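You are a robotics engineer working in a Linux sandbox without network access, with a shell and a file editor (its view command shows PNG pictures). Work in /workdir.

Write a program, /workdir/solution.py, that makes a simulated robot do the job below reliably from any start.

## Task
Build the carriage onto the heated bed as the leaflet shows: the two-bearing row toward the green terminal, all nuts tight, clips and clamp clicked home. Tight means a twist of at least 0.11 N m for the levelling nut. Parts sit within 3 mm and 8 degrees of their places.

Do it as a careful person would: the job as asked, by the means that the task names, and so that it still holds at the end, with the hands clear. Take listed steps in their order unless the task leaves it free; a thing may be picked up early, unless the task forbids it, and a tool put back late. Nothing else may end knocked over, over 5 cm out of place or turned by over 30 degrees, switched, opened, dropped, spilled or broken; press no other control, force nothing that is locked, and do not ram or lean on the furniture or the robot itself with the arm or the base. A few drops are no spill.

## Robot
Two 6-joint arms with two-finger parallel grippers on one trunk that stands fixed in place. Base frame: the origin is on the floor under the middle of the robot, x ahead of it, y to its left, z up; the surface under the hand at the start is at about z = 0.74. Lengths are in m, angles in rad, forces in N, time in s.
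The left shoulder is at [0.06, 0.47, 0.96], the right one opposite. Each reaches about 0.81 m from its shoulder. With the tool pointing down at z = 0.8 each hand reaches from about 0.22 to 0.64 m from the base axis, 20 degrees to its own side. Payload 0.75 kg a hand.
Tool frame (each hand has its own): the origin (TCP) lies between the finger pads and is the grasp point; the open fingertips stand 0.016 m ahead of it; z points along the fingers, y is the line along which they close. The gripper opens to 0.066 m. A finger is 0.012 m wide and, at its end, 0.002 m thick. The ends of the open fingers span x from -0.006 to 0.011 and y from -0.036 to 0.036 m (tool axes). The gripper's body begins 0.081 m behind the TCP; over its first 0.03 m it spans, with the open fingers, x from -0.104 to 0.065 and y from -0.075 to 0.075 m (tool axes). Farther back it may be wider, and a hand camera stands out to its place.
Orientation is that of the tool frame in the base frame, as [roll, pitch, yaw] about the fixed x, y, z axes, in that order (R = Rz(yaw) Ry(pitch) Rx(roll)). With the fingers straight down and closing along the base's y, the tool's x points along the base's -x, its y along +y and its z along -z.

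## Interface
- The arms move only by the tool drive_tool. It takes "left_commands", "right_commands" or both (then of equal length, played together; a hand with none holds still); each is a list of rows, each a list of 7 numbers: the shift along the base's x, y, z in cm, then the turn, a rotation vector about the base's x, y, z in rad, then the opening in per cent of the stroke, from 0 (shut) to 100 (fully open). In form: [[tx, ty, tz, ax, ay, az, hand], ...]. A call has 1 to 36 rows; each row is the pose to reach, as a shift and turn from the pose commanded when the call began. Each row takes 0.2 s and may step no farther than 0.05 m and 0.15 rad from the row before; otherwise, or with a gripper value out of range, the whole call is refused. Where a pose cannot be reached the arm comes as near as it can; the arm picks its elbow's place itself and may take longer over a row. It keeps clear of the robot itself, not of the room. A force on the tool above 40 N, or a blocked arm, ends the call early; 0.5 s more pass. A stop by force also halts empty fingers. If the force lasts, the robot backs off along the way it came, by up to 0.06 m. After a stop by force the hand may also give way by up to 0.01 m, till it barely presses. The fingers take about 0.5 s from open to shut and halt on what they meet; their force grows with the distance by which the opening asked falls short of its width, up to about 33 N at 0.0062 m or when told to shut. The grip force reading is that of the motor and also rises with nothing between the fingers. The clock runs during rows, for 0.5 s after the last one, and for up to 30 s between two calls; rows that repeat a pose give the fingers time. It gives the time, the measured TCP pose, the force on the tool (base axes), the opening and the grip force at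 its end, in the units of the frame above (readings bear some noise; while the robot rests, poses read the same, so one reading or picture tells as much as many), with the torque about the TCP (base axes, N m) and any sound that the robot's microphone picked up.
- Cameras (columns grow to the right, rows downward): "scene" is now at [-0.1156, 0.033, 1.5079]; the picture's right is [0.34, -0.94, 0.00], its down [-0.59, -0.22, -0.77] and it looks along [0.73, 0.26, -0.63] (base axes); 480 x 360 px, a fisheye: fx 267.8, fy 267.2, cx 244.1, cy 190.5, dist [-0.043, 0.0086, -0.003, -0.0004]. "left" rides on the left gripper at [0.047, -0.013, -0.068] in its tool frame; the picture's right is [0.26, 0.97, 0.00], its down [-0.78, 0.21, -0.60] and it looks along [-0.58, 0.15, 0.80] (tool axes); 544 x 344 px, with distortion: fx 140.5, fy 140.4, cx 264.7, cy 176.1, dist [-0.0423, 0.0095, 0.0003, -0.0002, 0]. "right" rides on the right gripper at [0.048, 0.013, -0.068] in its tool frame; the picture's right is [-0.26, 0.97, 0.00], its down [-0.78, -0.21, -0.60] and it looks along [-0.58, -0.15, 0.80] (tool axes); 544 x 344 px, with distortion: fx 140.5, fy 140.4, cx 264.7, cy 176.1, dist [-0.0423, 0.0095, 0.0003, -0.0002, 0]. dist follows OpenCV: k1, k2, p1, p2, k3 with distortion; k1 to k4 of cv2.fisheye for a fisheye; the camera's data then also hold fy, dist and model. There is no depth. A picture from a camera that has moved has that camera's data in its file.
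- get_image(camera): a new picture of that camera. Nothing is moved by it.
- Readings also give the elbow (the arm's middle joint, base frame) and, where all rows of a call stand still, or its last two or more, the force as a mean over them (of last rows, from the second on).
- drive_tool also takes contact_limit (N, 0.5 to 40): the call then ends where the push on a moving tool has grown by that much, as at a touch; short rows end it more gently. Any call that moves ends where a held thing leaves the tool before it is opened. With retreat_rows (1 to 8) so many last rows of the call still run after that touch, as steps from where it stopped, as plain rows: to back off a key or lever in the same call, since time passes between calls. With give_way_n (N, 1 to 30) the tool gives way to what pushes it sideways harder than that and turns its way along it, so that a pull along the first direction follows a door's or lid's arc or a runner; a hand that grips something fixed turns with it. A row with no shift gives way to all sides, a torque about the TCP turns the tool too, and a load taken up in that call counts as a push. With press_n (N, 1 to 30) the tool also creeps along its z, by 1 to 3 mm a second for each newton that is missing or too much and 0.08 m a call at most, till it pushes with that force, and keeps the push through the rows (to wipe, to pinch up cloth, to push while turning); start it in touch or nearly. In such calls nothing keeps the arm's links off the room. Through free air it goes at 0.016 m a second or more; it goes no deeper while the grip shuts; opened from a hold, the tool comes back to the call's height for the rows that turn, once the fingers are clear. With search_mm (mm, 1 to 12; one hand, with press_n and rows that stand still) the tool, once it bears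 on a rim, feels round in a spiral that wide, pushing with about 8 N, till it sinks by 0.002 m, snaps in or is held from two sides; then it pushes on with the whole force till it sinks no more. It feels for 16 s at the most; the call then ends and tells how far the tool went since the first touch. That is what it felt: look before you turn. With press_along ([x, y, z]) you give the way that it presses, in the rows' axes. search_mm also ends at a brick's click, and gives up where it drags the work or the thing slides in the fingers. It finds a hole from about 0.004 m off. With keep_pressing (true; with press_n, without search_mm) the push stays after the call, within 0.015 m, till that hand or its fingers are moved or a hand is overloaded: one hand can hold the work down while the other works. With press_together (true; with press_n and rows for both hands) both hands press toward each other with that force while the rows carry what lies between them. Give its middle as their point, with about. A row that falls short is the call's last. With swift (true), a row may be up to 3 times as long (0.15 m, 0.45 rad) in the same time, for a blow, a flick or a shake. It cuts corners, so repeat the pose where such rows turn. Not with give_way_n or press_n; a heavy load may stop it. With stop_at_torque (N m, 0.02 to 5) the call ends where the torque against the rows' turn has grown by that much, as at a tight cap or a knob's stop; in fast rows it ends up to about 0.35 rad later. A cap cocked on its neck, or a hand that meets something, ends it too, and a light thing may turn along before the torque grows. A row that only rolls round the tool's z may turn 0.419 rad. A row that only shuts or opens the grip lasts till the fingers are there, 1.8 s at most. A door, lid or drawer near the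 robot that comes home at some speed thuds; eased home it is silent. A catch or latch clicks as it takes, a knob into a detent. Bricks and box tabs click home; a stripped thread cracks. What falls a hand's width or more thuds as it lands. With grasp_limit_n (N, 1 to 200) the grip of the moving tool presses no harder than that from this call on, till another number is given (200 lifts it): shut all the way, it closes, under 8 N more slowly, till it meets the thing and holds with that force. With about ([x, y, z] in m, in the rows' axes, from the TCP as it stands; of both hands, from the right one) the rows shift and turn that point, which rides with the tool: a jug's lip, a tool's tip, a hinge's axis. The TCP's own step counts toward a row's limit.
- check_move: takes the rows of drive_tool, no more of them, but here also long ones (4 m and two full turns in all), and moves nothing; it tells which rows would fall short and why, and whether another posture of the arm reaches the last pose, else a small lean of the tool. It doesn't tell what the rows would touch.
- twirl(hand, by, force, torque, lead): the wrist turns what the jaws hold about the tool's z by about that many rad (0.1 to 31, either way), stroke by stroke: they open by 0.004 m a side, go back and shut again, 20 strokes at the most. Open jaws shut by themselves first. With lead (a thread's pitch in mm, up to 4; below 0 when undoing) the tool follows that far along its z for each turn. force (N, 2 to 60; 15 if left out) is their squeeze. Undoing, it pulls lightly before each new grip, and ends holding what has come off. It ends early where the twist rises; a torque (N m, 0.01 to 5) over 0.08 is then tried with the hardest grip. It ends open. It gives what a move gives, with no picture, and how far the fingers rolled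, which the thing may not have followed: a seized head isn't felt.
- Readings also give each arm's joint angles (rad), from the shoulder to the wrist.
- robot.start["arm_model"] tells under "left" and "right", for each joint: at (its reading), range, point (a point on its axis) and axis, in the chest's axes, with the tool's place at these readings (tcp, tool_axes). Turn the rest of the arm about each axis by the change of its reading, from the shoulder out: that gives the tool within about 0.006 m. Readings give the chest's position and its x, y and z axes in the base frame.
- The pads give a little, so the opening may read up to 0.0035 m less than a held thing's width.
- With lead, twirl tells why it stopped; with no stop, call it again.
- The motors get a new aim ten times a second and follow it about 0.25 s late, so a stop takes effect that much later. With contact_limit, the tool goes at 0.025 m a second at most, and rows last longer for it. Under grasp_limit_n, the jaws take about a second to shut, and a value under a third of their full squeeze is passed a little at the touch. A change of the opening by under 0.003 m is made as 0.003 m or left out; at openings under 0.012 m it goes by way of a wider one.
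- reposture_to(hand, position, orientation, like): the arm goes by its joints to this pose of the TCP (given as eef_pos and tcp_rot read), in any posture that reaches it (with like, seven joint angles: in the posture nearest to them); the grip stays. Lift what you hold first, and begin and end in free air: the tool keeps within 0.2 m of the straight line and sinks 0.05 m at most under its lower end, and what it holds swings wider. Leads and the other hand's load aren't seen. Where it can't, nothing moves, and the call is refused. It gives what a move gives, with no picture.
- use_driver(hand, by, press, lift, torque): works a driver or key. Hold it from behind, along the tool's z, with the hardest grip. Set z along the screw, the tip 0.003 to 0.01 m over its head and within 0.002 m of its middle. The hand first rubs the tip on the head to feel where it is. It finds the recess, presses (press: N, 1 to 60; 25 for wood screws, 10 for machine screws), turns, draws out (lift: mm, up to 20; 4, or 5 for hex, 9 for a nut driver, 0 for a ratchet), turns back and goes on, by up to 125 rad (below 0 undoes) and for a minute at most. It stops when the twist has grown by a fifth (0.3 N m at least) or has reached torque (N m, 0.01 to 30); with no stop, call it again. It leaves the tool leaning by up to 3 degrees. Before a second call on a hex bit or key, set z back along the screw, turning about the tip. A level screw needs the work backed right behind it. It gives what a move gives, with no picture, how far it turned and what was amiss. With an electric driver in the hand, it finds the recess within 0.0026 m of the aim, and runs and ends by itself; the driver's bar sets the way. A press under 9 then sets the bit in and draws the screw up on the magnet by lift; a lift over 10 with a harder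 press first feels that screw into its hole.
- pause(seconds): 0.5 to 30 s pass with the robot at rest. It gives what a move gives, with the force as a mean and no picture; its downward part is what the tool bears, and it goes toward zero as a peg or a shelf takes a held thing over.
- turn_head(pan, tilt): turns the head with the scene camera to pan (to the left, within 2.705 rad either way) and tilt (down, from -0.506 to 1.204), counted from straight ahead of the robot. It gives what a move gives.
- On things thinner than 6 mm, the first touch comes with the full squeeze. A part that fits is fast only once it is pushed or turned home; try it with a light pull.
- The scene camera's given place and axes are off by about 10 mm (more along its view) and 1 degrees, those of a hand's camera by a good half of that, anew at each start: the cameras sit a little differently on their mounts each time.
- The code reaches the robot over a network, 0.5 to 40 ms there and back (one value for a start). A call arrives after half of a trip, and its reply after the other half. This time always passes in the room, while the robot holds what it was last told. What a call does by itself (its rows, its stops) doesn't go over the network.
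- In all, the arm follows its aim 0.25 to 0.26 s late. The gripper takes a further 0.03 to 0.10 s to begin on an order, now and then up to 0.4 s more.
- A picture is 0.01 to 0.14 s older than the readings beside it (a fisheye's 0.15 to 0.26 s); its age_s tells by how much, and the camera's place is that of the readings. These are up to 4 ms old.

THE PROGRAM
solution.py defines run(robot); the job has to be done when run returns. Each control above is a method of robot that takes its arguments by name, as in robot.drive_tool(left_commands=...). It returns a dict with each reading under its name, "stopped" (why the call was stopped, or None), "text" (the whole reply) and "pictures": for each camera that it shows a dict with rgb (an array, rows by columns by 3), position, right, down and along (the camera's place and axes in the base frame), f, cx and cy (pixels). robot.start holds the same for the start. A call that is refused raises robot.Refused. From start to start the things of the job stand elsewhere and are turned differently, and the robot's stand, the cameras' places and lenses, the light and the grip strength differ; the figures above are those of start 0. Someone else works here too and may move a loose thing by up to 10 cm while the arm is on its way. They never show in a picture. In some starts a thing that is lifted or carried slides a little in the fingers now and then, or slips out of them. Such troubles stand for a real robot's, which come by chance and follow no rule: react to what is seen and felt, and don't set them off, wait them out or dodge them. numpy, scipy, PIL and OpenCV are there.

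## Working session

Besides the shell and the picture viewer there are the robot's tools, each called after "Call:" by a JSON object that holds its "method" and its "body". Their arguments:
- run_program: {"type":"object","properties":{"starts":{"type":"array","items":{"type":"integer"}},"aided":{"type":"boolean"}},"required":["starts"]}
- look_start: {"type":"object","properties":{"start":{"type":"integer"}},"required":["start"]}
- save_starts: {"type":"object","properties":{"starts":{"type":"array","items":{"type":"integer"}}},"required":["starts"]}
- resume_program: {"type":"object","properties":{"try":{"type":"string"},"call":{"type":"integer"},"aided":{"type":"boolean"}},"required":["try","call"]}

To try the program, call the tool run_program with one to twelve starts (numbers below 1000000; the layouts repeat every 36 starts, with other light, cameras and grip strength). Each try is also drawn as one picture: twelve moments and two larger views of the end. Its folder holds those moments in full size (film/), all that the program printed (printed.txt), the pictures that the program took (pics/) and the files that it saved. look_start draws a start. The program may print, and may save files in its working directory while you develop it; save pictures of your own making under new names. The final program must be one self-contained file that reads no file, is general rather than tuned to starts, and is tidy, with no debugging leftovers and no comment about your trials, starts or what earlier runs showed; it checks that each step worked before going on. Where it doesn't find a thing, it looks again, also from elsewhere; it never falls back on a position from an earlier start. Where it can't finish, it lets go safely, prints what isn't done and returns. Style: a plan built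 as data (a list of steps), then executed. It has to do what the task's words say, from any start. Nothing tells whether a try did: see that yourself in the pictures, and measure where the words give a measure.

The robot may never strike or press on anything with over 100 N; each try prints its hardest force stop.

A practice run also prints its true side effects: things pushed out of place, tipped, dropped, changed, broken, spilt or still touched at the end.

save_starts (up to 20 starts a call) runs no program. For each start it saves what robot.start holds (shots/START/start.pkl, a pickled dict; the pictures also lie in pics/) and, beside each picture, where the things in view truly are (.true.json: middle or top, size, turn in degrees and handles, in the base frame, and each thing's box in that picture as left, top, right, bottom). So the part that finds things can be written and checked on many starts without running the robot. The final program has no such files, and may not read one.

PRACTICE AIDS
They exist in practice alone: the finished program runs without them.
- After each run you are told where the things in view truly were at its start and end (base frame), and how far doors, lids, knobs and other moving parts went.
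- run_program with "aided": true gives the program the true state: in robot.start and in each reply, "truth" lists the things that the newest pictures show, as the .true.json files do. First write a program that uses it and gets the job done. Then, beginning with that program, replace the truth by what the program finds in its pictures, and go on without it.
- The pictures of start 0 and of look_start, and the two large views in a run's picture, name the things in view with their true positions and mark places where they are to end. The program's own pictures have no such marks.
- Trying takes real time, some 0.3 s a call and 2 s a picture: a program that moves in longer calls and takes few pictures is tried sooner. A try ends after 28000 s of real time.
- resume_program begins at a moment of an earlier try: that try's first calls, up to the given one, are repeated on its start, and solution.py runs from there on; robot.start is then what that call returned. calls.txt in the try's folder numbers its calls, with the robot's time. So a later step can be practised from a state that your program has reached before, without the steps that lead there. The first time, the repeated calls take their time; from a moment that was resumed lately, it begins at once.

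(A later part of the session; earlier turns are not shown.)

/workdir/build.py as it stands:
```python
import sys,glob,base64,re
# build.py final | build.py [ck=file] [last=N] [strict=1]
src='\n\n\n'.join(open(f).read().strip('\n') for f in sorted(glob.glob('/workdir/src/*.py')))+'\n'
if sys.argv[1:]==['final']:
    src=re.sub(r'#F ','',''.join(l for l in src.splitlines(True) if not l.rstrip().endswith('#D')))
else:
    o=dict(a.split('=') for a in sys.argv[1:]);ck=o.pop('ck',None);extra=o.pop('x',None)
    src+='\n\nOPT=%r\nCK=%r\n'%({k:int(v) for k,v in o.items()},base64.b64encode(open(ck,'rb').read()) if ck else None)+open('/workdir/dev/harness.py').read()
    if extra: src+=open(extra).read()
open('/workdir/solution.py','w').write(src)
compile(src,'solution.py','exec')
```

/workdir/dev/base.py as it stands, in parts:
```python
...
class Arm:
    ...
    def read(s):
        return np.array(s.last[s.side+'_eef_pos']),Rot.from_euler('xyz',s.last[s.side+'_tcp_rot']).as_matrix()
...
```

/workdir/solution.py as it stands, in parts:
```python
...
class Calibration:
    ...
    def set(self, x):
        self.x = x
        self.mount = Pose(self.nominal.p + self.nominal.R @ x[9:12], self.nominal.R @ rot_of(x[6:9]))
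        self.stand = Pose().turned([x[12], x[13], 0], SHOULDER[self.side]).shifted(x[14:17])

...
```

```bash
cd /workdir && cut -c1-140 runs/068_start171/say.txt | head; python3 build.py final && awk 'length>120' solution.py; python3 - <<'EOF'
import ast,re,collections
src=open('/workdir/solution.py').read();t=ast.parse(src)
words=collections.Counter(re.findall(r'[A-Za-z_]\w*',src))
defs=set()
for n in ast.walk(t):
    if isinstance(n,(ast.FunctionDef,ast.ClassDef)): defs.add(n.name)
    if isinstance(n,ast.Name) and isinstance(n.ctx,ast.Store): defs.add(n.id)
    if isinstance(n,ast.Attribute) and isinstance(n.ctx,ast.Store): defs.add(n.attr)
    if isinstance(n,ast.alias): defs.add(n.asname or n.name)
    if isinstance(n,ast.arg): defs.add(n.arg)
print('single use:',[d for d in defs if words[d]<2])
# unused locals
for f in ast.walk(t):
    if isinstance(f,ast.FunctionDef):
        st={n.id for n in ast.walk(f) if isinstance(n,ast.Name) and isinstance(n.ctx,ast.Store)}|{a.arg for a in f.args.args}
        ld={n.id for n in ast.walk(f) if isinstance(n,ast.Name) and isinstance(n.ctx,ast.Load)}
        u=st-ld-{'_','self'}
        if u: print(f.name,u)
import builtins
known=defs|set(dir(builtins))|{'trouble'}
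print('undefined:',{n.id for n in ast.walk(t) if isinstance(n,ast.Name) and n.id not in known})
EOF
grep -n "#" solution.py | grep -v "# ----" ; grep -n "print(" solution.py; tail -32 solution.py
```

```text
== 0 look over the table call 0 t 0 real 0
mat [ 0.2376 -0.3512  0.74  ] -0.011564521082616745 0.979803808424697
board rack [0.71] 0.71 [ 345.2 -300.5  744.5] 
board plate [0.82] 0.82 [510.2 143.2 757.2] T[2 5 5]
board bed [0.81] 0.81 [474.1 -70.  743. ] T[ 4  4 17]
stock rack 0.82 105
stock rack 0.87 91
stock rack 0.93 83
stock nut 4 [(0.99, 503.2, -363.9, 'T[ 8  5 -1]'), (0.99, 443.1, -376.4, 'T[ 8  3 -1]'), (0.99, 279.4, -147.1, 'T[ 6  2 -1]'), (0.99, 462.4,
stock close nut 0.99 [ 503.1 -363.7  748.5] T[ 8  5 -1]
single use: ['__matmul__']
undefined: set()
21:DOWN = np.diag([-1.0, 1.0, -1.0])          # tool axes with the fingers straight down
820:TRAVEL = TABLE + 0.095                                       # the tool's height on its way over the table
821:PLAY = np.array([3.5, 12.0, 8.0, 2.0, 3.0, 5.5]) * 1e-3      # half of each joint's dead band
830:AHEAD = np.array([0.157] * 4 + [0.248, 0.225])               # the least x that the robot's own body leaves to each
1083:WIDE, NARROW = 0.015, 0.007                                  # the fingers' extra opening to take and to let go
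1299:SIGHT = np.array([-0.47, 0, 0.88])                           # from a hand's camera to what the hand holds
1300:DETOUR = 0.9                                                 # the cost of putting a part down on the way
1397:UPRIGHT_REACH = 0.59                                         # from a shoulder, with the fingers straight down
1398:NEAREST_NUT = 0.266                                          # the least x at which a hand can turn round
1477:# For the left arm, mirrored for the right: x, y, z, the camera's heading, the lean and its heading.
1483:PLATE_FALLS = (0, 0.0078, 0.0258, -0.0142)                   # its rest, its seat, the screws' tips, the table
1485:NUT_FREE_TURN = 34.3                                         # rad that a nut runs at least before it bears
1486:NUT_SNUG, NUT_TIGHT = 0.19, 0.27                             # N m as read, the wrist's own friction included
2087:            print(f"{title}: {trouble}")
2091:        print("The carriage is built.")
2096:        print(f"The hands could not be taken away: {trouble}")
2097:    print("Not done:", "; ".join(step[0] for step in PLAN[max(failures):]))
        ("clear the bed of stray parts", Job.clear_bed),
        *[(f"put on spacer {n}", Job.mount, SPACER, n) for n in (1, 2, 3, 4)],
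        ("put on the plate", Job.mount, PLATE, 1),
        *[(f"put on nut {n}", Job.mount, NUT, n) for n in (1, 2, 3, 4)],
        *[(f"tighten nut {seat + 1}", Job.tighten, seat) for seat in (0, 2, 1, 3)],
        *[(f"lay in bearing {n}", Job.mount, BEARING, n) for n in (1, 2, 3)],
        *[(f"click home clip {n}", Job.mount, CLIP, n) for n in (1, 2, 3)],
        ("click home the belt clamp", Job.mount, CLAMP, 1),
        ("check the carriage", Job.finish)]
ATTEMPTS = 8


def run(robot):
    """Work through the plan. After any trouble it is taken from the top: steps whose work still holds pass at once."""
    job, failures, number = Job(robot), Counter(), 0
    while number < len(PLAN) and max(failures.values(), default=0) < ATTEMPTS:
        title, action, *details = PLAN[number]
        try:
            action(job, *details)
            number += 1
        except Exception as trouble:
            print(f"{title}: {trouble}")
            failures[number] += 1
            number = 0
    if number == len(PLAN):
        print("The carriage is built.")
        return
    try:
        job.clear_hands()
    except Exception as trouble:
        print(f"The hands could not be taken away: {trouble}")
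    print("Not done:", "; ".join(step[0] for step in PLAN[max(failures):]))
```

Call:
{"method": "run_program", "body": {"starts": [178,179,180,181,182,183,184,185,186,187,188,189], "aided": false}}

```text
start 178: the program ran to its end; ended at 2302 s after 1200 calls; force stops 0; side effects: none; picture: runs/069_start178/film.png
truly, at the start (base frame, m): heated bed middle [0.573, 0.056, 0.76], turned -90.0 degrees; carriage plate middle [0.46, 0.291, 0.762], turned -109.0 degrees; silicone spacer middle [0.309, 0.201, 0.749], turned -35.0 degrees; silicone spacer middle [0.296, 0.259, 0.749], turned -142.0 degrees; silicone spacer middle [0.634, 0.303, 0.749], turned -11.0 degrees; silicone spacer middle [0.344, -0.052, 0.749], turned -176.0 degrees; linear bearing middle [0.34, -0.143, 0.752], turned -170.0 degrees; linear bearing middle [0.379, -0.137, 0.752], turned -170.0 degrees; linear bearing middle [0.418, -0.13, 0.752], turned -170.0 degrees; levelling nut middle [0.499, -0.183, 0.748], turned -71.0 degrees; levelling nut middle [0.584, -0.209, 0.748], turned 1.0 degrees; levelling nut middle [0.504, -0.115, 0.748], turned -132.0 degrees; levelling nut middle [0.331, 0.009, 0.748], turned -114.0 degrees; bearing clip middle [0.396, -0.007, 0.747], turned -21.0 degrees; bearing clip middle [0.345, -0.223, 0.747], turned -131.0 degrees; bearing clip middle [0.618, -0.08, 0.747], turned -136.0 degrees
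truly, at the end (base frame, m): heated bed middle [0.381, 0.016, 0.76], turned -97.0 degrees; carriage plate middle [0.46, 0.291, 0.762], turned -109.0 degrees; silicone spacer middle [0.274, -0.048, 0.749], turned 173.0 degrees; linear bearing middle [0.34, -0.143, 0.752], turned -170.0 degrees; linear bearing middle [0.379, -0.137, 0.752], turned -170.0 degrees; linear bearing middle [0.418, -0.13, 0.752], turned -170.0 degrees; levelling nut middle [0.499, -0.183, 0.748], turned -71.0 degrees; levelling nut middle [0.584, -0.209, 0.748], turned 1.0 degrees; levelling nut middle [0.504, -0.115, 0.748], turned -132.0 degrees; levelling nut middle [0.327, 0.183, 0.75], turned -138.0 degrees; bearing clip middle [0.345, -0.223, 0.747], turned -131.0 degrees; belt clamp middle [0.395, 0.176, 0.746], turned 90.0 degrees; green terminal block middle [0.355, -0.335, 0.75], turned -82.0 degrees; fan bracket middle [0.355, -0.495, 0.745], turned -87.0 degrees; red stepper driver middle [0.42, -0.335, 0.746], turned -84.0 degrees; purple stepper driver middle [0.48, -0.335, 0.746], turned -94.0 degrees
put on spacer 1: no spacer is in sight
put on spacer 1: no way was found to move a spacer
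put on spacer 1: no spacer is in sight
put on spacer 1: no spacer is in sight
put on spacer 1: no spacer is in sight
put on spacer 1: no spacer is in sight
put on spacer 1: no spacer is in sight
put on spacer 1: no spacer is in sight
Not done: put on spacer 1; put on spacer 2; put on spacer 3; put on spacer 4; put on the plate; put on nut 1; put on nut 2; put on nut 3; put on nut 4; tighten nut 1; tighten nut 3; tighten nut 2; tighten nut 4; lay in bearing 1; lay in bearing 2; lay in bearing 3; click home clip 1; click home clip 2; click home clip 3; click home the belt clamp; check the carriage

start 179: the program ran to its end; ended at 1606 s after 904 calls; force stops 0; side effects: none; picture: runs/069_start179/film.png
truly, at the start (base frame, m): heated bed middle [0.575, -0.002, 0.76], turned -89.0 degrees; carriage plate middle [0.565, 0.215, 0.762], turned -69.0 degrees; silicone spacer middle [0.39, 0.168, 0.749], turned -33.0 degrees; silicone spacer middle [0.41, 0.248, 0.749], turned 130.0 degrees; silicone spacer middle [0.326, 0.102, 0.749], turned 143.0 degrees; silicone spacer middle [0.286, 0.228, 0.749], turned 156.0 degrees; linear bearing middle [0.373, -0.193, 0.752], turned 179.0 degrees; linear bearing middle [0.413, -0.194, 0.752], turned 179.0 degrees; linear bearing middle [0.453, -0.194, 0.752], turned 179.0 degrees; levelling nut middle [0.313, -0.015, 0.748], turned 38.0 degrees; levelling nut middle [0.732, -0.246, 0.748], turned 39.0 degrees; levelling nut middle [0.613, -0.199, 0.748], turned -162.0 degrees; levelling nut middle [0.355, -0.12, 0.748], turned -48.0 degrees; bearing clip middle [0.438, -0.083, 0.747], turned -150.0 degrees; bearing clip middle [0.422, -0.268, 0.747], turned -128.0 degrees; bearing clip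 middle [0.425, 0.021, 0.747], turned -4.0 degrees
truly, at the end (base frame, m): heated bed middle [0.369, 0.007, 0.76], turned -91.0 degrees; carriage plate middle [0.369, 0.006, 0.77], turned -91.0 degrees; silicone spacer middle [0.298, -0.062, 0.753], turned 128.0 degrees; silicone spacer middle [0.437, -0.064, 0.753], turned -26.0 degrees; silicone spacer middle [0.301, 0.078, 0.753], turned 166.0 degrees; silicone spacer middle [0.44, 0.076, 0.753], turned 21.0 degrees; linear bearing middle [0.398, -0.024, 0.777], turned 179.0 degrees; linear bearing middle [0.34, 0.007, 0.777], turned 178.0 degrees; linear bearing middle [0.399, 0.035, 0.777], turned -1.0 degrees; levelling nut middle [0.44, 0.076, 0.774], turned 34.0 degrees; levelling nut middle [0.297, -0.062, 0.774], turned 122.0 degrees; levelling nut middle [0.3, 0.078, 0.774], turned -166.0 degrees; levelling nut middle [0.437, -0.064, 0.774], turned 132.0 degrees; bearing clip middle [0.4, 0.035, 0.778], turned -91.0 degrees; bearing clip middle [0.339, 0.007, 0.778], turned -91.0 degrees; bearing clip middle [0.399, -0.023, 0.778], turned 89.0 degrees
lay in bearing 3: stopped in row 6 (right hand): the held thing left the tool; the commanded pose is now the measured one
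The carriage is built.

start 180: the program ran to its end; ended at 1359 s after 775 calls; force stops 0; side effects: none; picture: runs/069_start180/film.png
truly, at the start (base frame, m): heated bed middle [0.537, -0.011, 0.76], turned -91.0 degrees; carriage plate middle [0.498, 0.256, 0.762], turned -101.0 degrees; silicone spacer middle [0.322, 0.106, 0.749], turned -26.0 degrees; silicone spacer middle [0.396, 0.081, 0.749], turned -180.0 degrees; silicone spacer middle [0.394, -0.045, 0.749], turned 157.0 degrees; silicone spacer middle [0.362, 0.29, 0.749], turned 53.0 degrees; linear bearing middle [0.403, -0.196, 0.752], turned -158.0 degrees; linear bearing middle [0.44, -0.181, 0.752], turned -158.0 degrees; linear bearing middle [0.477, -0.166, 0.752], turned -158.0 degrees; levelling nut middle [0.31, -0.091, 0.748], turned -40.0 degrees; levelling nut middle [0.318, -0.247, 0.748], turned 1.0 degrees; levelling nut middle [0.595, -0.193, 0.748], turned 178.0 degrees; levelling nut middle [0.654, -0.222, 0.748], turned -15.0 degrees; bearing clip middle [0.359, 0.166, 0.747], turned 5.0 degrees; bearing clip middle [0.495, -0.269, 0.747], turned -59.0 degrees; bearing clip middle [0.555, -0.25, 0.747], turned -18.0 degrees
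truly, at the end (base frame, m): heated bed middle [0.368, -0.001, 0.76], turned -93.0 degrees; carriage plate middle [0.368, 0.0, 0.77], turned -93.0 degrees; silicone spacer middle [0.301, 0.073, 0.753], turned -55.0 degrees; silicone spacer middle [0.435, -0.075, 0.753], turned -48.0 degrees; silicone spacer middle [0.295, -0.067, 0.753], turned -178.0 degrees; linear bearing middle [0.397, -0.031, 0.777], turned -3.0 degrees; linear bearing middle [0.337, 0.002, 0.777], turned -3.0 degrees; linear bearing middle [0.399, 0.027, 0.777], turned -2.0 degrees; levelling nut middle [0.295, -0.068, 0.774], turned -93.0 degrees; levelling nut middle [0.302, 0.072, 0.774], turned 109.0 degrees; levelling nut middle [0.435, -0.074, 0.774], turned 158.0 degrees; levelling nut middle [0.442, 0.065, 0.774], turned -48.0 degrees; bearing clip middle [0.396, -0.031, 0.778], turned 88.0 degrees; bearing clip middle [0.338, 0.001, 0.778], turned -93.0 degrees; bearing clip middle [0.399, 0.027, 0.778], turned -93.0 degrees; belt clamp middle [0.368, 0.0, 0.775], turned 87.0 degrees
The carriage is built.

start 181: the program ran to its end; ended at 1513 s after 860 calls; force stops 0; side effects: none; picture: runs/069_start181/film.png
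truly, at the start (base frame, m): heated bed middle [0.567, 0.109, 0.76], turned -89.0 degrees; carriage plate middle [0.586, 0.327, 0.762], turned -75.0 degrees; silicone spacer middle [0.389, 0.061, 0.749], turned 77.0 degrees; silicone spacer middle [0.416, 0.197, 0.749], turned -77.0 degrees; silicone spacer middle [0.388, 0.247, 0.749], turned -68.0 degrees; silicone spacer middle [0.377, 0.4, 0.749], turned 97.0 degrees; linear bearing middle [0.333, -0.086, 0.752], turned -176.0 degrees; linear bearing middle [0.373, -0.083, 0.752], turned -176.0 degrees; linear bearing middle [0.412, -0.081, 0.752], turned -176.0 degrees; levelling nut middle [0.474, -0.093, 0.748], turned 44.0 degrees; levelling nut middle [0.434, 0.13, 0.748], turned -63.0 degrees; levelling nut middle [0.619, -0.183, 0.748], turned 122.0 degrees; levelling nut middle [0.545, -0.124, 0.748], turned -117.0 degrees; bearing clip middle [0.308, 0.296, 0.747], turned 166.0 degrees; bearing clip middle [0.651, -0.119, 0.747], turned -5.0 degrees; bearing clip middle [0.424, -0.022, 0.747], turned -44.0 degrees
truly, at the end (base frame, m): heated bed middle [0.378, 0.129, 0.76], turned -95.0 degrees; carriage plate middle [0.379, 0.129, 0.77], turned -95.0 degrees; silicone spacer middle [0.302, 0.065, 0.753], turned 111.0 degrees; silicone spacer middle [0.442, 0.053, 0.753], turned 17.0 degrees; silicone spacer middle [0.454, 0.193, 0.753], turned 73.0 degrees; linear bearing middle [0.412, 0.156, 0.777], turned 175.0 degrees; linear bearing middle [0.35, 0.131, 0.777], turned 176.0 degrees; linear bearing middle [0.406, 0.098, 0.777], turned -5.0 degrees; levelling nut middle [0.315, 0.204, 0.774], turned 133.0 degrees; levelling nut middle [0.454, 0.192, 0.774], turned -84.0 degrees; levelling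 nut middle [0.442, 0.053, 0.774], turned 26.0 degrees; levelling nut middle [0.302, 0.065, 0.774], turned -82.0 degrees; bearing clip middle [0.407, 0.098, 0.778], turned 85.0 degrees; bearing clip middle [0.349, 0.132, 0.778], turned -95.0 degrees; bearing clip middle [0.411, 0.155, 0.778], turned -95.0 degrees; belt clamp middle [0.379, 0.129, 0.775], turned 85.0 degrees
The carriage is built.

start 182: the program ran to its end; ended at 1338 s after 762 calls; force stops 0; side effects: none; picture: runs/069_start182/film.png
truly, at the start (base frame, m): heated bed middle [0.534, 0.03, 0.76], turned -83.0 degrees; carriage plate middle [0.557, 0.255, 0.762], turned -79.0 degrees; silicone spacer middle [0.322, 0.227, 0.749], turned 41.0 degrees; silicone spacer middle [0.386, 0.289, 0.749], turned 116.0 degrees; silicone spacer middle [0.393, 0.18, 0.749], turned 13.0 degrees; silicone spacer middle [0.31, 0.189, 0.749], turned 175.0 degrees; linear bearing middle [0.422, -0.203, 0.752], turned 156.0 degrees; linear bearing middle [0.459, -0.219, 0.752], turned 156.0 degrees; linear bearing middle [0.495, -0.236, 0.752], turned 156.0 degrees; levelling nut middle [0.502, -0.132, 0.748], turned 163.0 degrees; levelling nut middle [0.336, -0.244, 0.748], turned -58.0 degrees; levelling nut middle [0.358, 0.008, 0.748], turned 138.0 degrees; levelling nut middle [0.637, -0.199, 0.748], turned 56.0 degrees; bearing clip middle [0.288, -0.178, 0.747], turned -151.0 degrees; bearing clip middle [0.621, -0.113, 0.747], turned -33.0 degrees; bearing clip middle [0.655, -0.336, 0.747], turned 75.0 degrees
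truly, at the end (base frame, m): heated bed middle [0.376, -0.007, 0.76], turned -85.0 degrees; carriage plate middle [0.375, -0.007, 0.77], turned -85.0 degrees; silicone spacer middle [0.3, 0.057, 0.753], turned 0.0 degrees; silicone spacer middle [0.312, -0.082, 0.753], turned 141.0 degrees; linear bearing middle [0.408, -0.033, 0.777], turned -175.0 degrees; linear bearing middle [0.345, -0.009, 0.777], turned 5.0 degrees; linear bearing middle [0.403, 0.025, 0.777], turned 5.0 degrees; levelling nut middle [0.3, 0.057, 0.774], turned -141.0 degrees; levelling nut middle [0.451, -0.071, 0.774], turned 12.0 degrees; levelling nut middle [0.44, 0.068, 0.774], turned -47.0 degrees; levelling nut middle [0.312, -0.083, 0.774], turned -102.0 degrees; bearing clip middle [0.345, -0.009, 0.778], turned -85.0 degrees; bearing clip middle [0.403, 0.025, 0.778], turned -85.0 degrees; bearing clip middle [0.407, -0.033, 0.778], turned -85.0 degrees; belt clamp middle [0.375, -0.007, 0.775], turned 96.0 degrees; green terminal block middle [0.355, -0.385, 0.75], turned -82.0 degrees
The carriage is built.

start 183: the program ran to its end; ended at 1788 s after 1053 calls; force stops 0; side effects: none; picture: runs/069_start183/film.png
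truly, at the start (base frame, m): heated bed middle [0.54, 0.015, 0.76], turned -90.0 degrees; carriage plate middle [0.553, 0.259, 0.762], turned -108.0 degrees; silicone spacer middle [0.386, 0.098, 0.749], turned 114.0 degrees; silicone spacer middle [0.415, -0.029, 0.749], turned -164.0 degrees; silicone spacer middle [0.316, -0.008, 0.749], turned 151.0 degrees; silicone spacer middle [0.599, -0.127, 0.749], turned 70.0 degrees; linear bearing middle [0.355, -0.168, 0.752], turned 179.0 degrees; linear bearing middle [0.395, -0.169, 0.752], turned 179.0 degrees; linear bearing middle [0.435, -0.17, 0.752], turned 179.0 degrees; levelling nut middle [0.621, -0.288, 0.748], turned -79.0 degrees; levelling nut middle [0.645, -0.179, 0.748], turned 95.0 degrees; levelling nut middle [0.338, -0.229, 0.748], turned -174.0 degrees; levelling nut middle [0.492, -0.115, 0.748], turned -19.0 degrees; bearing clip middle [0.408, 0.197, 0.747], turned -84.0 degrees; bearing clip middle [0.419, -0.082, 0.747], turned -168.0 degrees; bearing clip middle [0.529, -0.182, 0.747], turned 99.0 degrees
truly, at the end (base frame, m): heated bed middle [0.39, 0.004, 0.76], turned -90.0 degrees; carriage plate middle [0.39, 0.005, 0.77], turned -90.0 degrees; silicone spacer middle [0.32, -0.065, 0.753], turned -169.0 degrees; silicone spacer middle [0.32, 0.075, 0.753], turned 174.0 degrees; linear bearing middle [0.42, -0.024, 0.777], turned 0.0 degrees; linear bearing middle [0.36, 0.005, 0.777], turned 0.0 degrees; linear bearing middle [0.42, 0.034, 0.777], turned 0.0 degrees; levelling nut middle [0.46, 0.074, 0.774], turned 10.0 degrees; levelling nut middle [0.319, -0.065, 0.774], turned -90.0 degrees; levelling nut middle [0.32, 0.075, 0.774], turned -25.0 degrees; levelling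 nut middle [0.459, -0.066, 0.774], turned 93.0 degrees; bearing clip middle [0.42, -0.024, 0.778], turned 90.0 degrees; bearing clip middle [0.42, 0.034, 0.778], turned -90.0 degrees; bearing clip middle [0.36, 0.005, 0.778], turned -90.0 degrees; belt clamp middle [0.39, 0.005, 0.775], turned 89.0 degrees; green terminal block middle [0.355, -0.385, 0.75], turned -82.0 degrees
draw the bed within reach: the bed is not in sight
click home the belt clamp: a clamp did not go onto its seat
The carriage is built.

start 184: the program ran to its end; ended at 1692 s after 980 calls; force stops 0; side effects: none; picture: runs/069_start184/film.png
truly, at the start (base frame, m): heated bed middle [0.54, 0.065, 0.76], turned -90.0 degrees; carriage plate middle [0.543, 0.295, 0.762], turned -90.0 degrees; silicone spacer middle [0.395, 0.361, 0.749], turned 141.0 degrees; silicone spacer middle [0.457, 0.184, 0.749], turned -7.0 degrees; silicone spacer middle [0.369, -0.006, 0.749], turned -137.0 degrees; silicone spacer middle [0.422, 0.157, 0.749], turned 166.0 degrees; linear bearing middle [0.342, -0.133, 0.752], turned -146.0 degrees; linear bearing middle [0.375, -0.111, 0.752], turned -146.0 degrees; linear bearing middle [0.408, -0.088, 0.752], turned -146.0 degrees; levelling nut middle [0.341, 0.127, 0.748], turned 5.0 degrees; levelling nut middle [0.615, -0.244, 0.748], turned -165.0 degrees; levelling nut middle [0.349, -0.216, 0.748], turned 95.0 degrees; levelling nut middle [0.525, -0.16, 0.748], turned -97.0 degrees; bearing clip middle [0.315, 0.247, 0.747], turned 36.0 degrees; bearing clip middle [0.379, 0.243, 0.747], turned -41.0 degrees; bearing clip middle [0.357, 0.055, 0.747], turned -132.0 degrees
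truly, at the end (base frame, m): heated bed middle [0.363, 0.114, 0.76], turned -92.0 degrees; carriage plate middle [0.364, 0.113, 0.77], turned -92.0 degrees; silicone spacer middle [0.43, 0.041, 0.753], turned 21.0 degrees; silicone spacer middle [0.29, 0.047, 0.753], turned 25.0 degrees; silicone spacer middle [0.436, 0.181, 0.753], turned -138.0 degrees; linear bearing middle [0.395, 0.142, 0.777], turned 178.0 degrees; linear bearing middle [0.334, 0.115, 0.777], turned 178.0 degrees; linear bearing middle [0.393, 0.084, 0.777], turned 178.0 degrees; levelling nut middle [0.436, 0.181, 0.774], turned -19.0 degrees; levelling nut middle [0.291, 0.047, 0.774], turned -89.0 degrees; levelling nut middle [0.296, 0.187, 0.774], turned -129.0 degrees; levelling nut middle [0.431, 0.041, 0.774], turned -130.0 degrees; bearing clip middle [0.334, 0.114, 0.778], turned -92.0 degrees; bearing clip middle [0.393, 0.083, 0.778], turned 88.0 degrees; bearing clip middle [0.395, 0.141, 0.778], turned -93.0 degrees; belt clamp middle [0.364, 0.113, 0.775], turned 89.0 degrees
put on spacer 2: a spacer is no longer where it was
The carriage is built.

start 185: the program ran to its end; ended at 1544 s after 901 calls; force stops 0; side effects: none; picture: runs/069_start185/film.png
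truly, at the start (base frame, m): heated bed middle [0.554, 0.02, 0.76], turned -92.0 degrees; carriage plate middle [0.498, 0.239, 0.762], turned -104.0 degrees; silicone spacer middle [0.368, 0.187, 0.749], turned 53.0 degrees; silicone spacer middle [0.363, 0.087, 0.749], turned 58.0 degrees; silicone spacer middle [0.356, -0.126, 0.749], turned 14.0 degrees; silicone spacer middle [0.374, -0.071, 0.749], turned -33.0 degrees; linear bearing middle [0.307, -0.21, 0.752], turned -170.0 degrees; linear bearing middle [0.346, -0.203, 0.752], turned -170.0 degrees; linear bearing middle [0.386, -0.196, 0.752], turned -170.0 degrees; levelling nut middle [0.5, -0.27, 0.748], turned 42.0 degrees; levelling nut middle [0.591, -0.172, 0.748], turned -112.0 degrees; levelling nut middle [0.571, -0.273, 0.748], turned 132.0 degrees; levelling nut middle [0.666, -0.238, 0.748], turned 175.0 degrees; bearing clip middle [0.422, 0.064, 0.747], turned -149.0 degrees; bearing clip middle [0.32, 0.032, 0.747], turned 170.0 degrees; bearing clip middle [0.312, 0.11, 0.747], turned 123.0 degrees
truly, at the end (base frame, m): heated bed middle [0.382, 0.002, 0.76], turned -92.0 degrees; carriage plate middle [0.382, 0.001, 0.77], turned -92.0 degrees; silicone spacer middle [0.315, 0.074, 0.753], turned 9.0 degrees; silicone spacer middle [0.454, 0.07, 0.753], turned -31.0 degrees; silicone spacer middle [0.309, -0.066, 0.753], turned 38.0 degrees; silicone spacer middle [0.45, -0.071, 0.753], turned -12.0 degrees; linear bearing middle [0.41, -0.029, 0.777], turned -2.0 degrees; linear bearing middle [0.351, 0.003, 0.777], turned -2.0 degrees; linear bearing middle [0.413, 0.029, 0.777], turned -2.0 degrees; levelling nut middle [0.31, -0.065, 0.774], turned -54.0 degrees; levelling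 nut middle [0.45, -0.07, 0.774], turned -65.0 degrees; levelling nut middle [0.315, 0.075, 0.774], turned -75.0 degrees; levelling nut middle [0.455, 0.069, 0.774], turned 169.0 degrees; bearing clip middle [0.352, 0.002, 0.778], turned 88.0 degrees; bearing clip middle [0.413, 0.029, 0.778], turned -92.0 degrees; bearing clip middle [0.411, -0.029, 0.778], turned 87.0 degrees
put on spacer 1: the grip on a spacer failed
The carriage is built.

start 186: the program ran to its end; ended at 1756 s after 1011 calls; force stops 0; side effects: none; picture: runs/069_start186/film.png
truly, at the start (base frame, m): heated bed middle [0.558, -0.16, 0.76], turned -101.0 degrees; carriage plate middle [0.566, 0.092, 0.762], turned -100.0 degrees; silicone spacer middle [0.364, 0.054, 0.749], turned 129.0 degrees; silicone spacer middle [0.407, 0.067, 0.749], turned 125.0 degrees; silicone spacer middle [0.416, -0.184, 0.749], turned -28.0 degrees; silicone spacer middle [0.334, -0.076, 0.749], turned 93.0 degrees; linear bearing middle [0.397, -0.319, 0.752], turned -178.0 degrees; linear bearing middle [0.437, -0.318, 0.752], turned -178.0 degrees; linear bearing middle [0.477, -0.316, 0.752], turned -178.0 degrees; levelling nut middle [0.369, 0.001, 0.748], turned -49.0 degrees; levelling nut middle [0.552, -0.324, 0.748], turned -169.0 degrees; levelling nut middle [0.701, -0.38, 0.748], turned 37.0 degrees; levelling nut middle [0.566, -0.39, 0.748], turned 113.0 degrees; bearing clip middle [0.324, 0.118, 0.747], turned 70.0 degrees; bearing clip middle [0.409, -0.137, 0.747], turned 73.0 degrees; bearing clip middle [0.372, -0.233, 0.747], turned -30.0 degrees
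truly, at the end (base frame, m): heated bed middle [0.379, -0.135, 0.76], turned -97.0 degrees; carriage plate middle [0.378, -0.134, 0.77], turned -97.0 degrees; silicone spacer middle [0.456, -0.074, 0.753], turned 125.0 degrees; silicone spacer middle [0.3, -0.195, 0.753], turned -102.0 degrees; silicone spacer middle [0.438, -0.213, 0.753], turned 116.0 degrees; silicone spacer middle [0.318, -0.056, 0.753], turned -143.0 degrees; linear bearing middle [0.348, -0.13, 0.777], turned 173.0 degrees; linear bearing middle [0.412, -0.108, 0.777], turned 173.0 degrees; linear bearing middle [0.404, -0.166, 0.777], turned 173.0 degrees; levelling nut middle [0.457, -0.074, 0.774], turned 33.0 degrees; levelling nut middle [0.439, -0.213, 0.774], turned 167.0 degrees; levelling nut middle [0.3, -0.195, 0.774], turned -130.0 degrees; levelling nut middle [0.318, -0.056, 0.774], turned 105.0 degrees; bearing clip middle [0.348, -0.13, 0.778], turned 83.0 degrees; bearing clip middle [0.404, -0.166, 0.778], turned 82.0 degrees; bearing clip middle [0.411, -0.109, 0.778], turned 83.0 degrees
draw the bed within reach: a clip is no longer where it was
click home the belt clamp: a clamp did not go onto its seat
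The carriage is built.

start 187: the program ran to its end; ended at 1338 s after 793 calls; force stops 0; side effects: none; picture: runs/069_start187/film.png
truly, at the start (base frame, m): heated bed middle [0.495, 0.035, 0.76], turned -94.0 degrees; carriage plate middle [0.561, 0.243, 0.762], turned -98.0 degrees; silicone spacer middle [0.388, 0.313, 0.749], turned -128.0 degrees; silicone spacer middle [0.319, 0.137, 0.749], turned 21.0 degrees; silicone spacer middle [0.301, 0.31, 0.749], turned 38.0 degrees; silicone spacer middle [0.341, 0.081, 0.749], turned -81.0 degrees; linear bearing middle [0.386, -0.221, 0.752], turned 174.0 degrees; linear bearing middle [0.426, -0.225, 0.752], turned 174.0 degrees; linear bearing middle [0.466, -0.229, 0.752], turned 174.0 degrees; levelling nut middle [0.34, 0.013, 0.748], turned -51.0 degrees; levelling nut middle [0.725, -0.262, 0.748], turned -75.0 degrees; levelling nut middle [0.623, -0.155, 0.748], turned -1.0 degrees; levelling nut middle [0.53, -0.192, 0.748], turned -147.0 degrees; bearing clip middle [0.406, 0.269, 0.747], turned -79.0 degrees; bearing clip middle [0.378, -0.104, 0.747], turned -34.0 degrees; bearing clip middle [0.323, -0.066, 0.747], turned -104.0 degrees
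truly, at the end (base frame, m): heated bed middle [0.395, 0.001, 0.76], turned -93.0 degrees; carriage plate middle [0.394, 0.002, 0.77], turned -93.0 degrees; silicone spacer middle [0.329, 0.075, 0.753], turned 12.0 degrees; silicone spacer middle [0.322, -0.065, 0.753], turned 77.0 degrees; linear bearing middle [0.426, 0.03, 0.777], turned -3.0 degrees; linear bearing middle [0.364, 0.003, 0.777], turned -3.0 degrees; linear bearing middle [0.422, -0.028, 0.777], turned -3.0 degrees; levelling nut middle [0.329, 0.075, 0.774], turned 141.0 degrees; levelling nut middle [0.469, 0.067, 0.774], turned -58.0 degrees; levelling nut middle [0.321, -0.065, 0.774], turned 153.0 degrees; levelling nut middle [0.461, -0.073, 0.774], turned 117.0 degrees; bearing clip middle [0.423, -0.029, 0.778], turned 87.0 degrees; bearing clip middle [0.364, 0.003, 0.778], turned -93.0 degrees; bearing clip middle [0.426, 0.029, 0.778], turned -93.0 degrees; belt clamp middle [0.394, 0.002, 0.775], turned 87.0 degrees; green terminal block middle [0.355, -0.385, 0.75], turned -82.0 degrees
The carriage is built.

start 188: the program ran to its end; ended at 1309 s after 770 calls; force stops 0; side effects: none; picture: runs/069_start188/film.png
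truly, at the start (base frame, m): heated bed middle [0.532, -0.033, 0.76], turned -91.0 degrees; carriage plate middle [0.502, 0.178, 0.762], turned -99.0 degrees; silicone spacer middle [0.326, 0.093, 0.749], turned 106.0 degrees; silicone spacer middle [0.398, 0.032, 0.749], turned -126.0 degrees; silicone spacer middle [0.303, 0.022, 0.749], turned 169.0 degrees; silicone spacer middle [0.355, 0.253, 0.749], turned -98.0 degrees; linear bearing middle [0.268, -0.228, 0.752], turned -157.0 degrees; linear bearing middle [0.305, -0.212, 0.752], turned -157.0 degrees; linear bearing middle [0.342, -0.197, 0.752], turned -157.0 degrees; levelling nut middle [0.429, -0.227, 0.748], turned -28.0 degrees; levelling nut middle [0.37, -0.295, 0.748], turned -1.0 degrees; levelling nut middle [0.569, -0.271, 0.748], turned -110.0 degrees; levelling nut middle [0.586, -0.183, 0.748], turned 10.0 degrees; bearing clip middle [0.342, 0.155, 0.747], turned -57.0 degrees; bearing clip middle [0.391, -0.107, 0.747], turned 62.0 degrees; bearing clip middle [0.262, -0.103, 0.747], turned 165.0 degrees
truly, at the end (base frame, m): heated bed middle [0.376, -0.024, 0.76], turned -85.0 degrees; carriage plate middle [0.375, -0.024, 0.77], turned -85.0 degrees; silicone spacer middle [0.451, -0.088, 0.753], turned -150.0 degrees; silicone spacer middle [0.311, -0.1, 0.753], turned 151.0 degrees; silicone spacer middle [0.3, 0.04, 0.753], turned -114.0 degrees; linear bearing middle [0.346, -0.026, 0.777], turned -175.0 degrees; linear bearing middle [0.402, 0.008, 0.777], turned 5.0 degrees; linear bearing middle [0.407, -0.05, 0.777], turned 5.0 degrees; levelling nut middle [0.312, -0.1, 0.774], turned -40.0 degrees; levelling nut middle [0.44, 0.051, 0.774], turned 165.0 degrees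; levelling nut middle [0.3, 0.04, 0.774], turned -1.0 degrees; levelling nut middle [0.451, -0.088, 0.774], turned -26.0 degrees; bearing clip middle [0.345, -0.027, 0.778], turned 95.0 degrees; bearing clip middle [0.403, 0.008, 0.778], turned -85.0 degrees; bearing clip middle [0.408, -0.05, 0.778], turned 95.0 degrees; belt clamp middle [0.375, -0.024, 0.775], turned 95.0 degrees
The carriage is built.

start 189: the program ran to its end; ended at 1345 s after 787 calls; force stops 0; side effects: none; picture: runs/069_start189/film.png
truly, at the start (base frame, m): heated bed middle [0.471, 0.069, 0.76], turned -93.0 degrees; carriage plate middle [0.532, 0.283, 0.762], turned -90.0 degrees; silicone spacer middle [0.388, 0.246, 0.749], turned -179.0 degrees; silicone spacer middle [0.356, 0.287, 0.749], turned 59.0 degrees; silicone spacer middle [0.41, 0.321, 0.749], turned -38.0 degrees; silicone spacer middle [0.341, 0.138, 0.749], turned -93.0 degrees; linear bearing middle [0.382, -0.087, 0.752], turned 167.0 degrees; linear bearing middle [0.421, -0.095, 0.752], turned 167.0 degrees; linear bearing middle [0.46, -0.104, 0.752], turned 167.0 degrees; levelling nut middle [0.675, -0.219, 0.748], turned -110.0 degrees; levelling nut middle [0.391, -0.181, 0.748], turned 167.0 degrees; levelling nut middle [0.529, -0.115, 0.748], turned 6.0 degrees; levelling nut middle [0.663, -0.137, 0.748], turned -178.0 degrees; bearing clip middle [0.601, -0.037, 0.747], turned -86.0 degrees; bearing clip middle [0.299, 0.117, 0.747], turned 116.0 degrees; bearing clip middle [0.325, -0.216, 0.747], turned -122.0 degrees
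truly, at the end (base frame, m): heated bed middle [0.355, 0.062, 0.76], turned -102.0 degrees; carriage plate middle [0.354, 0.062, 0.77], turned -102.0 degrees; silicone spacer middle [0.438, 0.116, 0.753], turned -169.0 degrees; silicone spacer middle [0.272, 0.01, 0.753], turned 26.0 degrees; silicone spacer middle [0.409, -0.02, 0.753], turned 121.0 degrees; linear bearing middle [0.389, 0.085, 0.777], turned 168.0 degrees; linear bearing middle [0.324, 0.069, 0.777], turned -12.0 degrees; linear bearing middle [0.377, 0.027, 0.777], turned 168.0 degrees; levelling nut middle [0.438, 0.116, 0.774], turned -110.0 degrees; levelling nut middle [0.409, -0.021, 0.774], turned -13.0 degrees; levelling nut middle [0.272, 0.009, 0.774], turned 130.0 degrees; levelling nut middle [0.302, 0.146, 0.774], turned -127.0 degrees; bearing clip middle [0.325, 0.069, 0.778], turned 78.0 degrees; bearing clip middle [0.377, 0.028, 0.778], turned 78.0 degrees; bearing clip middle [0.39, 0.084, 0.778], turned -102.0 degrees; belt clamp middle [0.354, 0.062, 0.775], turned 78.0 degrees
The carriage is built.
```

View /workdir/runs/069_start178/film.png

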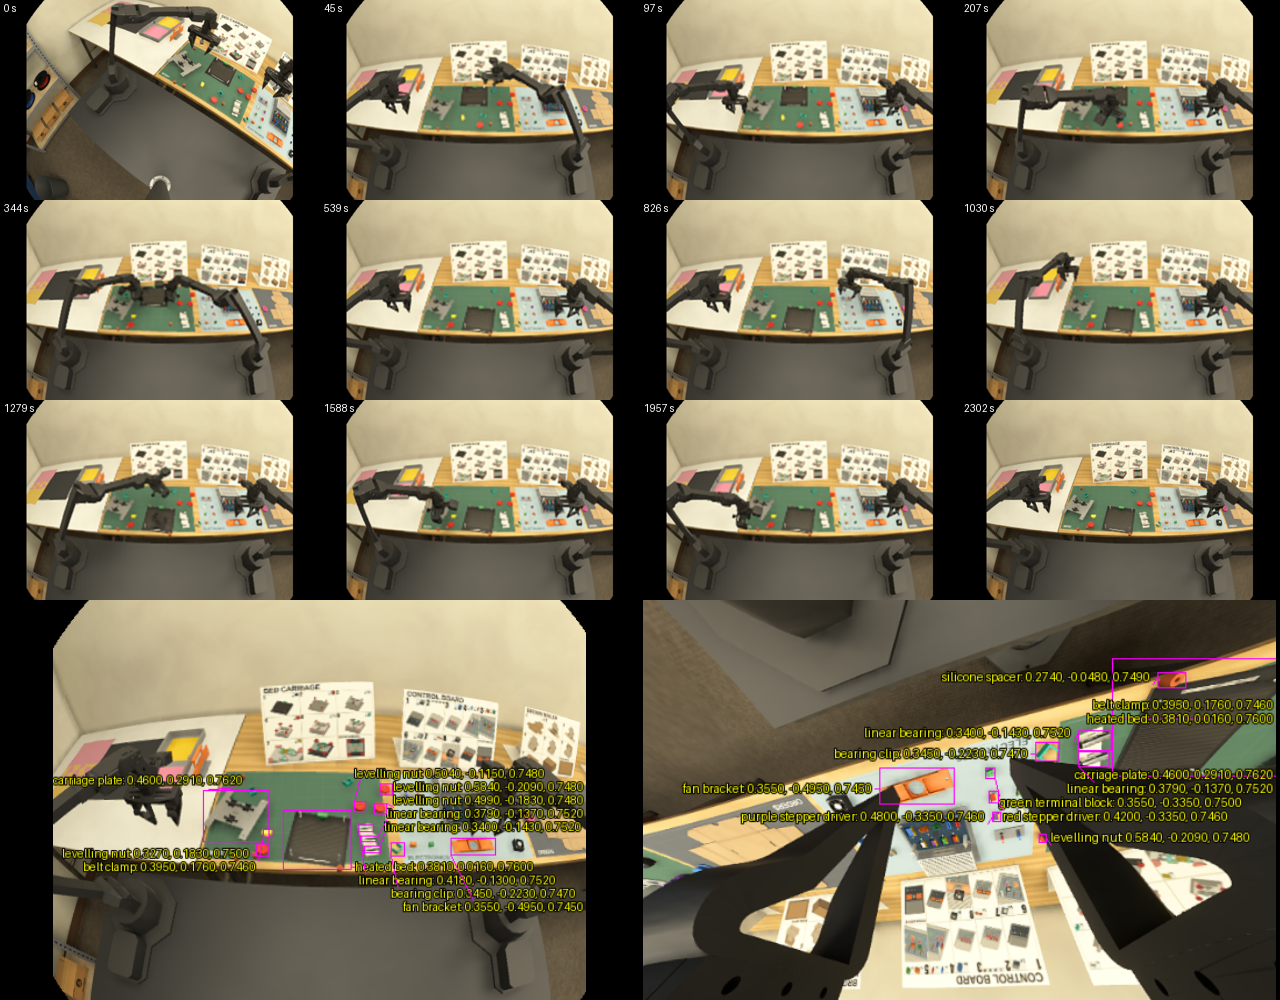

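```bash
cd /workdir && cp solution.py /workdir/old/solution_069.py && rm -rf src_bak8 && cp -r src src_bak8 && python3 - <<'EOF'
L=[l.split() for l in open(f'runs/069_start178/calls.txt')]
print([(l[0],l[1]) for l in L if 'reposture' in l[3]][:30])
EOF
ls runs/069_start178/pics | grep png | sort -n | head -110 | tr '\n' ' '; cat runs/069_start178/pics/009_right.json; ls -d runs/*_start34 runs/*_start70 runs/*_start142
```

```text
[('2', '2.9'), ('4', '5.8'), ('40', '53.8'), ('74', '99.5'), ('88', '154.1'), ('92', '165.1'), ('100', '177.6'), ('190', '363.0'), ('192', '367.5'), ('226', '414.4'), ('260', '459.9'), ('266', '482.1'), ('276', '506.8'), ('286', '539.6'), ('292', '556.6'), ('296', '567.6'), ('304', '580.1'), ('339', '650.1'), ('341', '654.6'), ('375', '701.1'), ('409', '746.3'), ('415', '768.6'), ('429', '811.8'), ('433', '822.8'), ('441', '835.2'), ('486', '939.1'), ('488', '943.6'), ('522', '990.5'), ('556', '1036.2'), ('562', '1059.7')]
000_left.png 000_right.png 000_scene.png 007_scene.png 009_right.png 012_right.png 014_right.png 017_right.png 019_right.png 021_right.png 024_right.png 026_right.png 029_right.png 031_right.png 034_right.png 036_right.png 039_right.png 041_right.png 043_right.png 046_right.png 051_left.png 053_left.png 055_left.png 058_left.png 060_left.png 062_left.png 065_left.png 067_left.png 070_left.png 072_left.png 075_left.png 077_left.png 080_left.png 082_left.png 084_left.png 087_left.png 092_right.png 094_right.png 097_right.png 099_right.png 102_right.png 104_right.png 109_left.png 114_right.png 116_right.png 118_right.png 123_left.png 125_left.png 129_left.png 131_left.png 134_left.png 136_left.png 138_left.png 140_left.png 143_left.png 145_left.png 147_left.png 149_left.png 152_left.png 154_left.png 156_left.png 158_left.png 162_left.png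 173_left.png 185_left.png 198_right.png 202_left.png 215_right.png 217_left.png 226_right.png 228_right.png 230_right.png 232_right.png 234_right.png 237_right.png 239_right.png 241_right.png 243_right.png 245_right.png 247_right.png 249_right.png 252_right.png 254_right.png 256_right.png 258_right.png 262_left.png 264_left.png 266_left.png 268_left.png 271_left.png 273_left.png 275_left.png 277_left.png 279_left.png 281_left.png 283_left.png 285_left.png 288_left.png 290_left.png 292_left.png 294_left.png 298_left.png 301_left.png 305_right.png 307_right.png 309_right.png 311_right.png 316_left.png 318_left.png 320_left.png {"position": [0.3343, -0.1263, 0.9377], "right": [0.8712, 0.4911, 0.0002], "down": [0.3941, -0.6993, 0.5964], "along": [0.2929, -0.5194, -0.8027], "f": 140.5, "cx": 264.7, "cy": 176.1, "fy": 140.4, "dist": [-0.0423, 0.0095, 0.0003, -0.0002, 0], "model": "radial", "age_s": 0.022}runs/049_start34ls: cannot access 'runs/*_start70': No such file or directory
ls: cannot access 'runs/*_start142': No such file or directory
```

```bash
cd /workdir && python3 - <<'EOF'
import cv2,numpy as np
d='runs/069_start178/pics/'
ims=[cv2.imread(d+n+'.png') for n in ('051_left','053_left','062_left','077_left','021_right','024_right')]
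cv2.imwrite('/tmp/m.png',np.vstack([np.hstack(ims[i:i+2]) for i in (0,2,4)]))
EOF
cat dev/harness.py | head -120
```

```text
# ---- development harness
import pickle, time, os, io, base64, traceback
np.set_printoptions(precision=4, suppress=True, linewidth=200, legacy='1.25')
def say(*a):
    with open('say.txt','a') as f: print(*a,file=f)
def mm(v): return (np.array(v)*1000).round(1)
def lean_of(T): return round(float(np.arccos(min(1,-T.R[2,2]))*np.sign(-T.R[2,0])),2)
def show(arm,goal,tag=''):
    P=arm.pose; say(f'  [{arm.robot.n}] {tag} {arm.side[0]} miss',mm(goal.p-P.p),np.degrees(norm(vector_of(goal.R@P.R.T))).round(1),'F',arm.force,'w',arm.width)
def _make(name): return object.__new__(globals()[name])
def _tuple(name,v): return globals()[name](*v)
SINGLE=['SPACER','NUT','BEARING','CLIP','CLAMP','BED','PLATE','RACK']
CLASSES=['Pose','Arm','Job','Bench','Part','Calibration','Shot']
def freeze(o):
    class P(pickle.Pickler):
        def persistent_id(s,x):
            if type(x).__name__=='Rec': return 'robot'
            for n in SINGLE+CLASSES+['_make']:
                if x is globals()[n]: return n
        def reducer_override(s,x):
            if type(x).__name__ in CLASSES:
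                d=dict(x.__dict__)
                if type(x).__name__=='Shot':
                    d['rgb']=x.rgb.astype(np.float16);d.pop('ridges',None)
                return _make,(type(x).__name__,),d
            return NotImplemented
    b=io.BytesIO();P(b).dump(o);return b.getvalue()
def thaw(b,robot=None):
    class U(pickle.Unpickler):
        def persistent_load(s,n): return robot if n=='robot' else globals()[n]
    return U(io.BytesIO(b)).load()
NAMES={'spacer':'spacer','nut':'nut','bearing':'linear bearing','clip':'clip','clamp':'clamp','bed':'bed','plate':'plate','rack':'zzz'}
REC=[]
class Rec:
    def __init__(s, robot):
        REC.append(s)
        s.r=robot; s.start=robot.start; s.Refused=robot.Refused; s.log=[]; s.n=0; s.truth=robot.start.get('truth') or []; s.t0=time.time()
        s.first=0; s.last=OPT.get('last',99); s.strict=OPT.get('strict',0); s.job=None; s.clock=0
    def __getattr__(s, name):
        if name.startswith('__'): raise AttributeError(name)
        def call(**kw):
            r=getattr(s.r,name)(**kw); s.n+=1
            if r.get('truth'): s.truth=r['truth']
            s.clock=r.get('clock',s.clock)
            if name=='get_image' and s.job and s.job.bench and kw['camera']!='scene':
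                arm=[a for a in s.job.arms if a.side==kw['camera']][0]
                s.log.append((s.n,kw['camera'],arm.joints,arm.width,r['pictures'][kw['camera']],r.get('truth')))
            return r
        return call
    def restored(s):
        if not CK: return None
        s.n,s.first,job=thaw(base64.b64decode(CK),s)
        for a in job.arms: a.take(s.start); a.__dict__.setdefault('adrift',False); a.__dict__.setdefault('failed',[]); a.__dict__.setdefault('trying',[])
        for p in job.bench.parts: p.__dict__.setdefault('turned',0.0);p.__dict__.setdefault('stiff',False)
        job.bench.__dict__.setdefault('clutter',np.zeros(Map.X.shape,np.float32))
        return job
    def checkpoint(s,job,number,title):
        if number<=s.__dict__.get('top',-1): return
        s.top=number; s.job=job; open(f'ck{number}.pkl','wb').write(freeze((s.n,number,job))); say(f'== {number} {title} call {s.n} t {s.clock:.0f} real {time.time()-s.t0:.0f}'); s.flush()
    def keep(s,name,o): open(name+'.pkl','wb').write(freeze(o))
    def flush(s):
        with open('looks.pkl','ab') as f:
            for l in s.log: pickle.dump(l,f)
        s.log=[]
    def save(s):
        s.flush(); say(f'END call {s.n} t {s.clock:.0f} real {time.time()-s.t0:.0f}')
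    def near(s,name,p):
        t=[t for t in s.truth if t['name'].endswith(NAMES[name])]
        return min(t,key=lambda t:norm(np.array(t['centre'])-p)) if t else None
    def off(s,kind,p):
        t=s.near(kind.name,p)
        return '' if not t else 'T'+str(((np.array(t['centre'])-p)*1000).round().astype(int))+(f"t{t['tilt']}" if t['tilt'] else '')
    def askew(s,kind,pose):
        t=s.near(kind.name,pose.p)
        return None if not t else round(float(np.degrees(wrap(np.arctan2(-pose.R[1,2],-pose.R[0,2])-np.radians(t['yaw']+90)))))
    def gap(s,kind,seat):
        b=s.near('bed',np.zeros(3))
        if not b: return ''
        f=FITTINGS[kind];S=flat(*b['centre'][:2],np.radians(b['yaw']),BED.top+(0.022 if f.base is PLATE else 0))@f.seats[seat]
        t=s.near(kind.name,S.p)
        return '' if not t else 'G'+str(((np.array(t['centre'])-S.p)*1000).round().astype(int))+f" t{t['tilt']} y{t['yaw']:.0f}"

_run=run
def run(robot):
    try: _run(robot)
    except Exception:
        say(traceback.format_exc()); print('CRASH',traceback.format_exc().splitlines()[-1])
        if REC: REC[-1].save()
```

View /tmp/m.png

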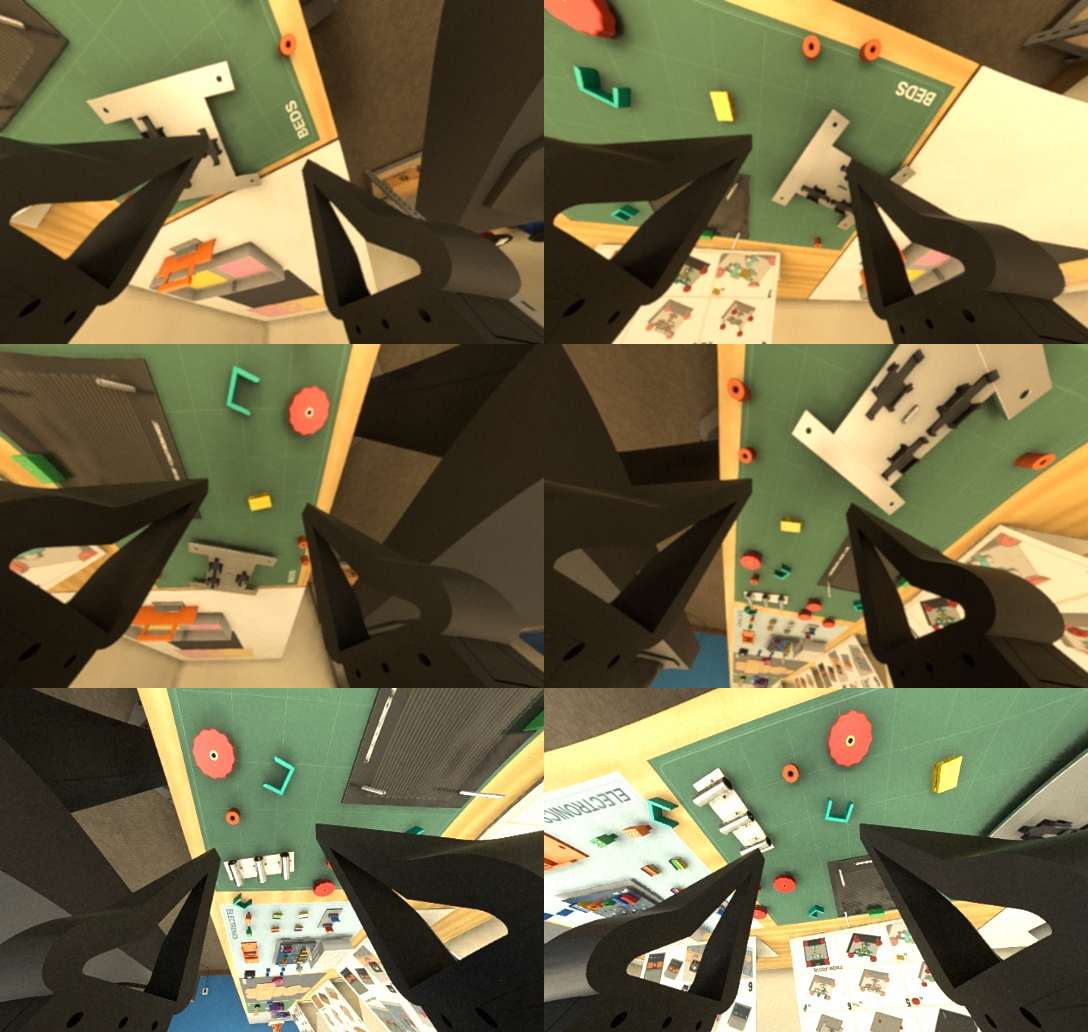

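```bash
cd /workdir && python3 build.py last=1
```

```text
(no output)
```

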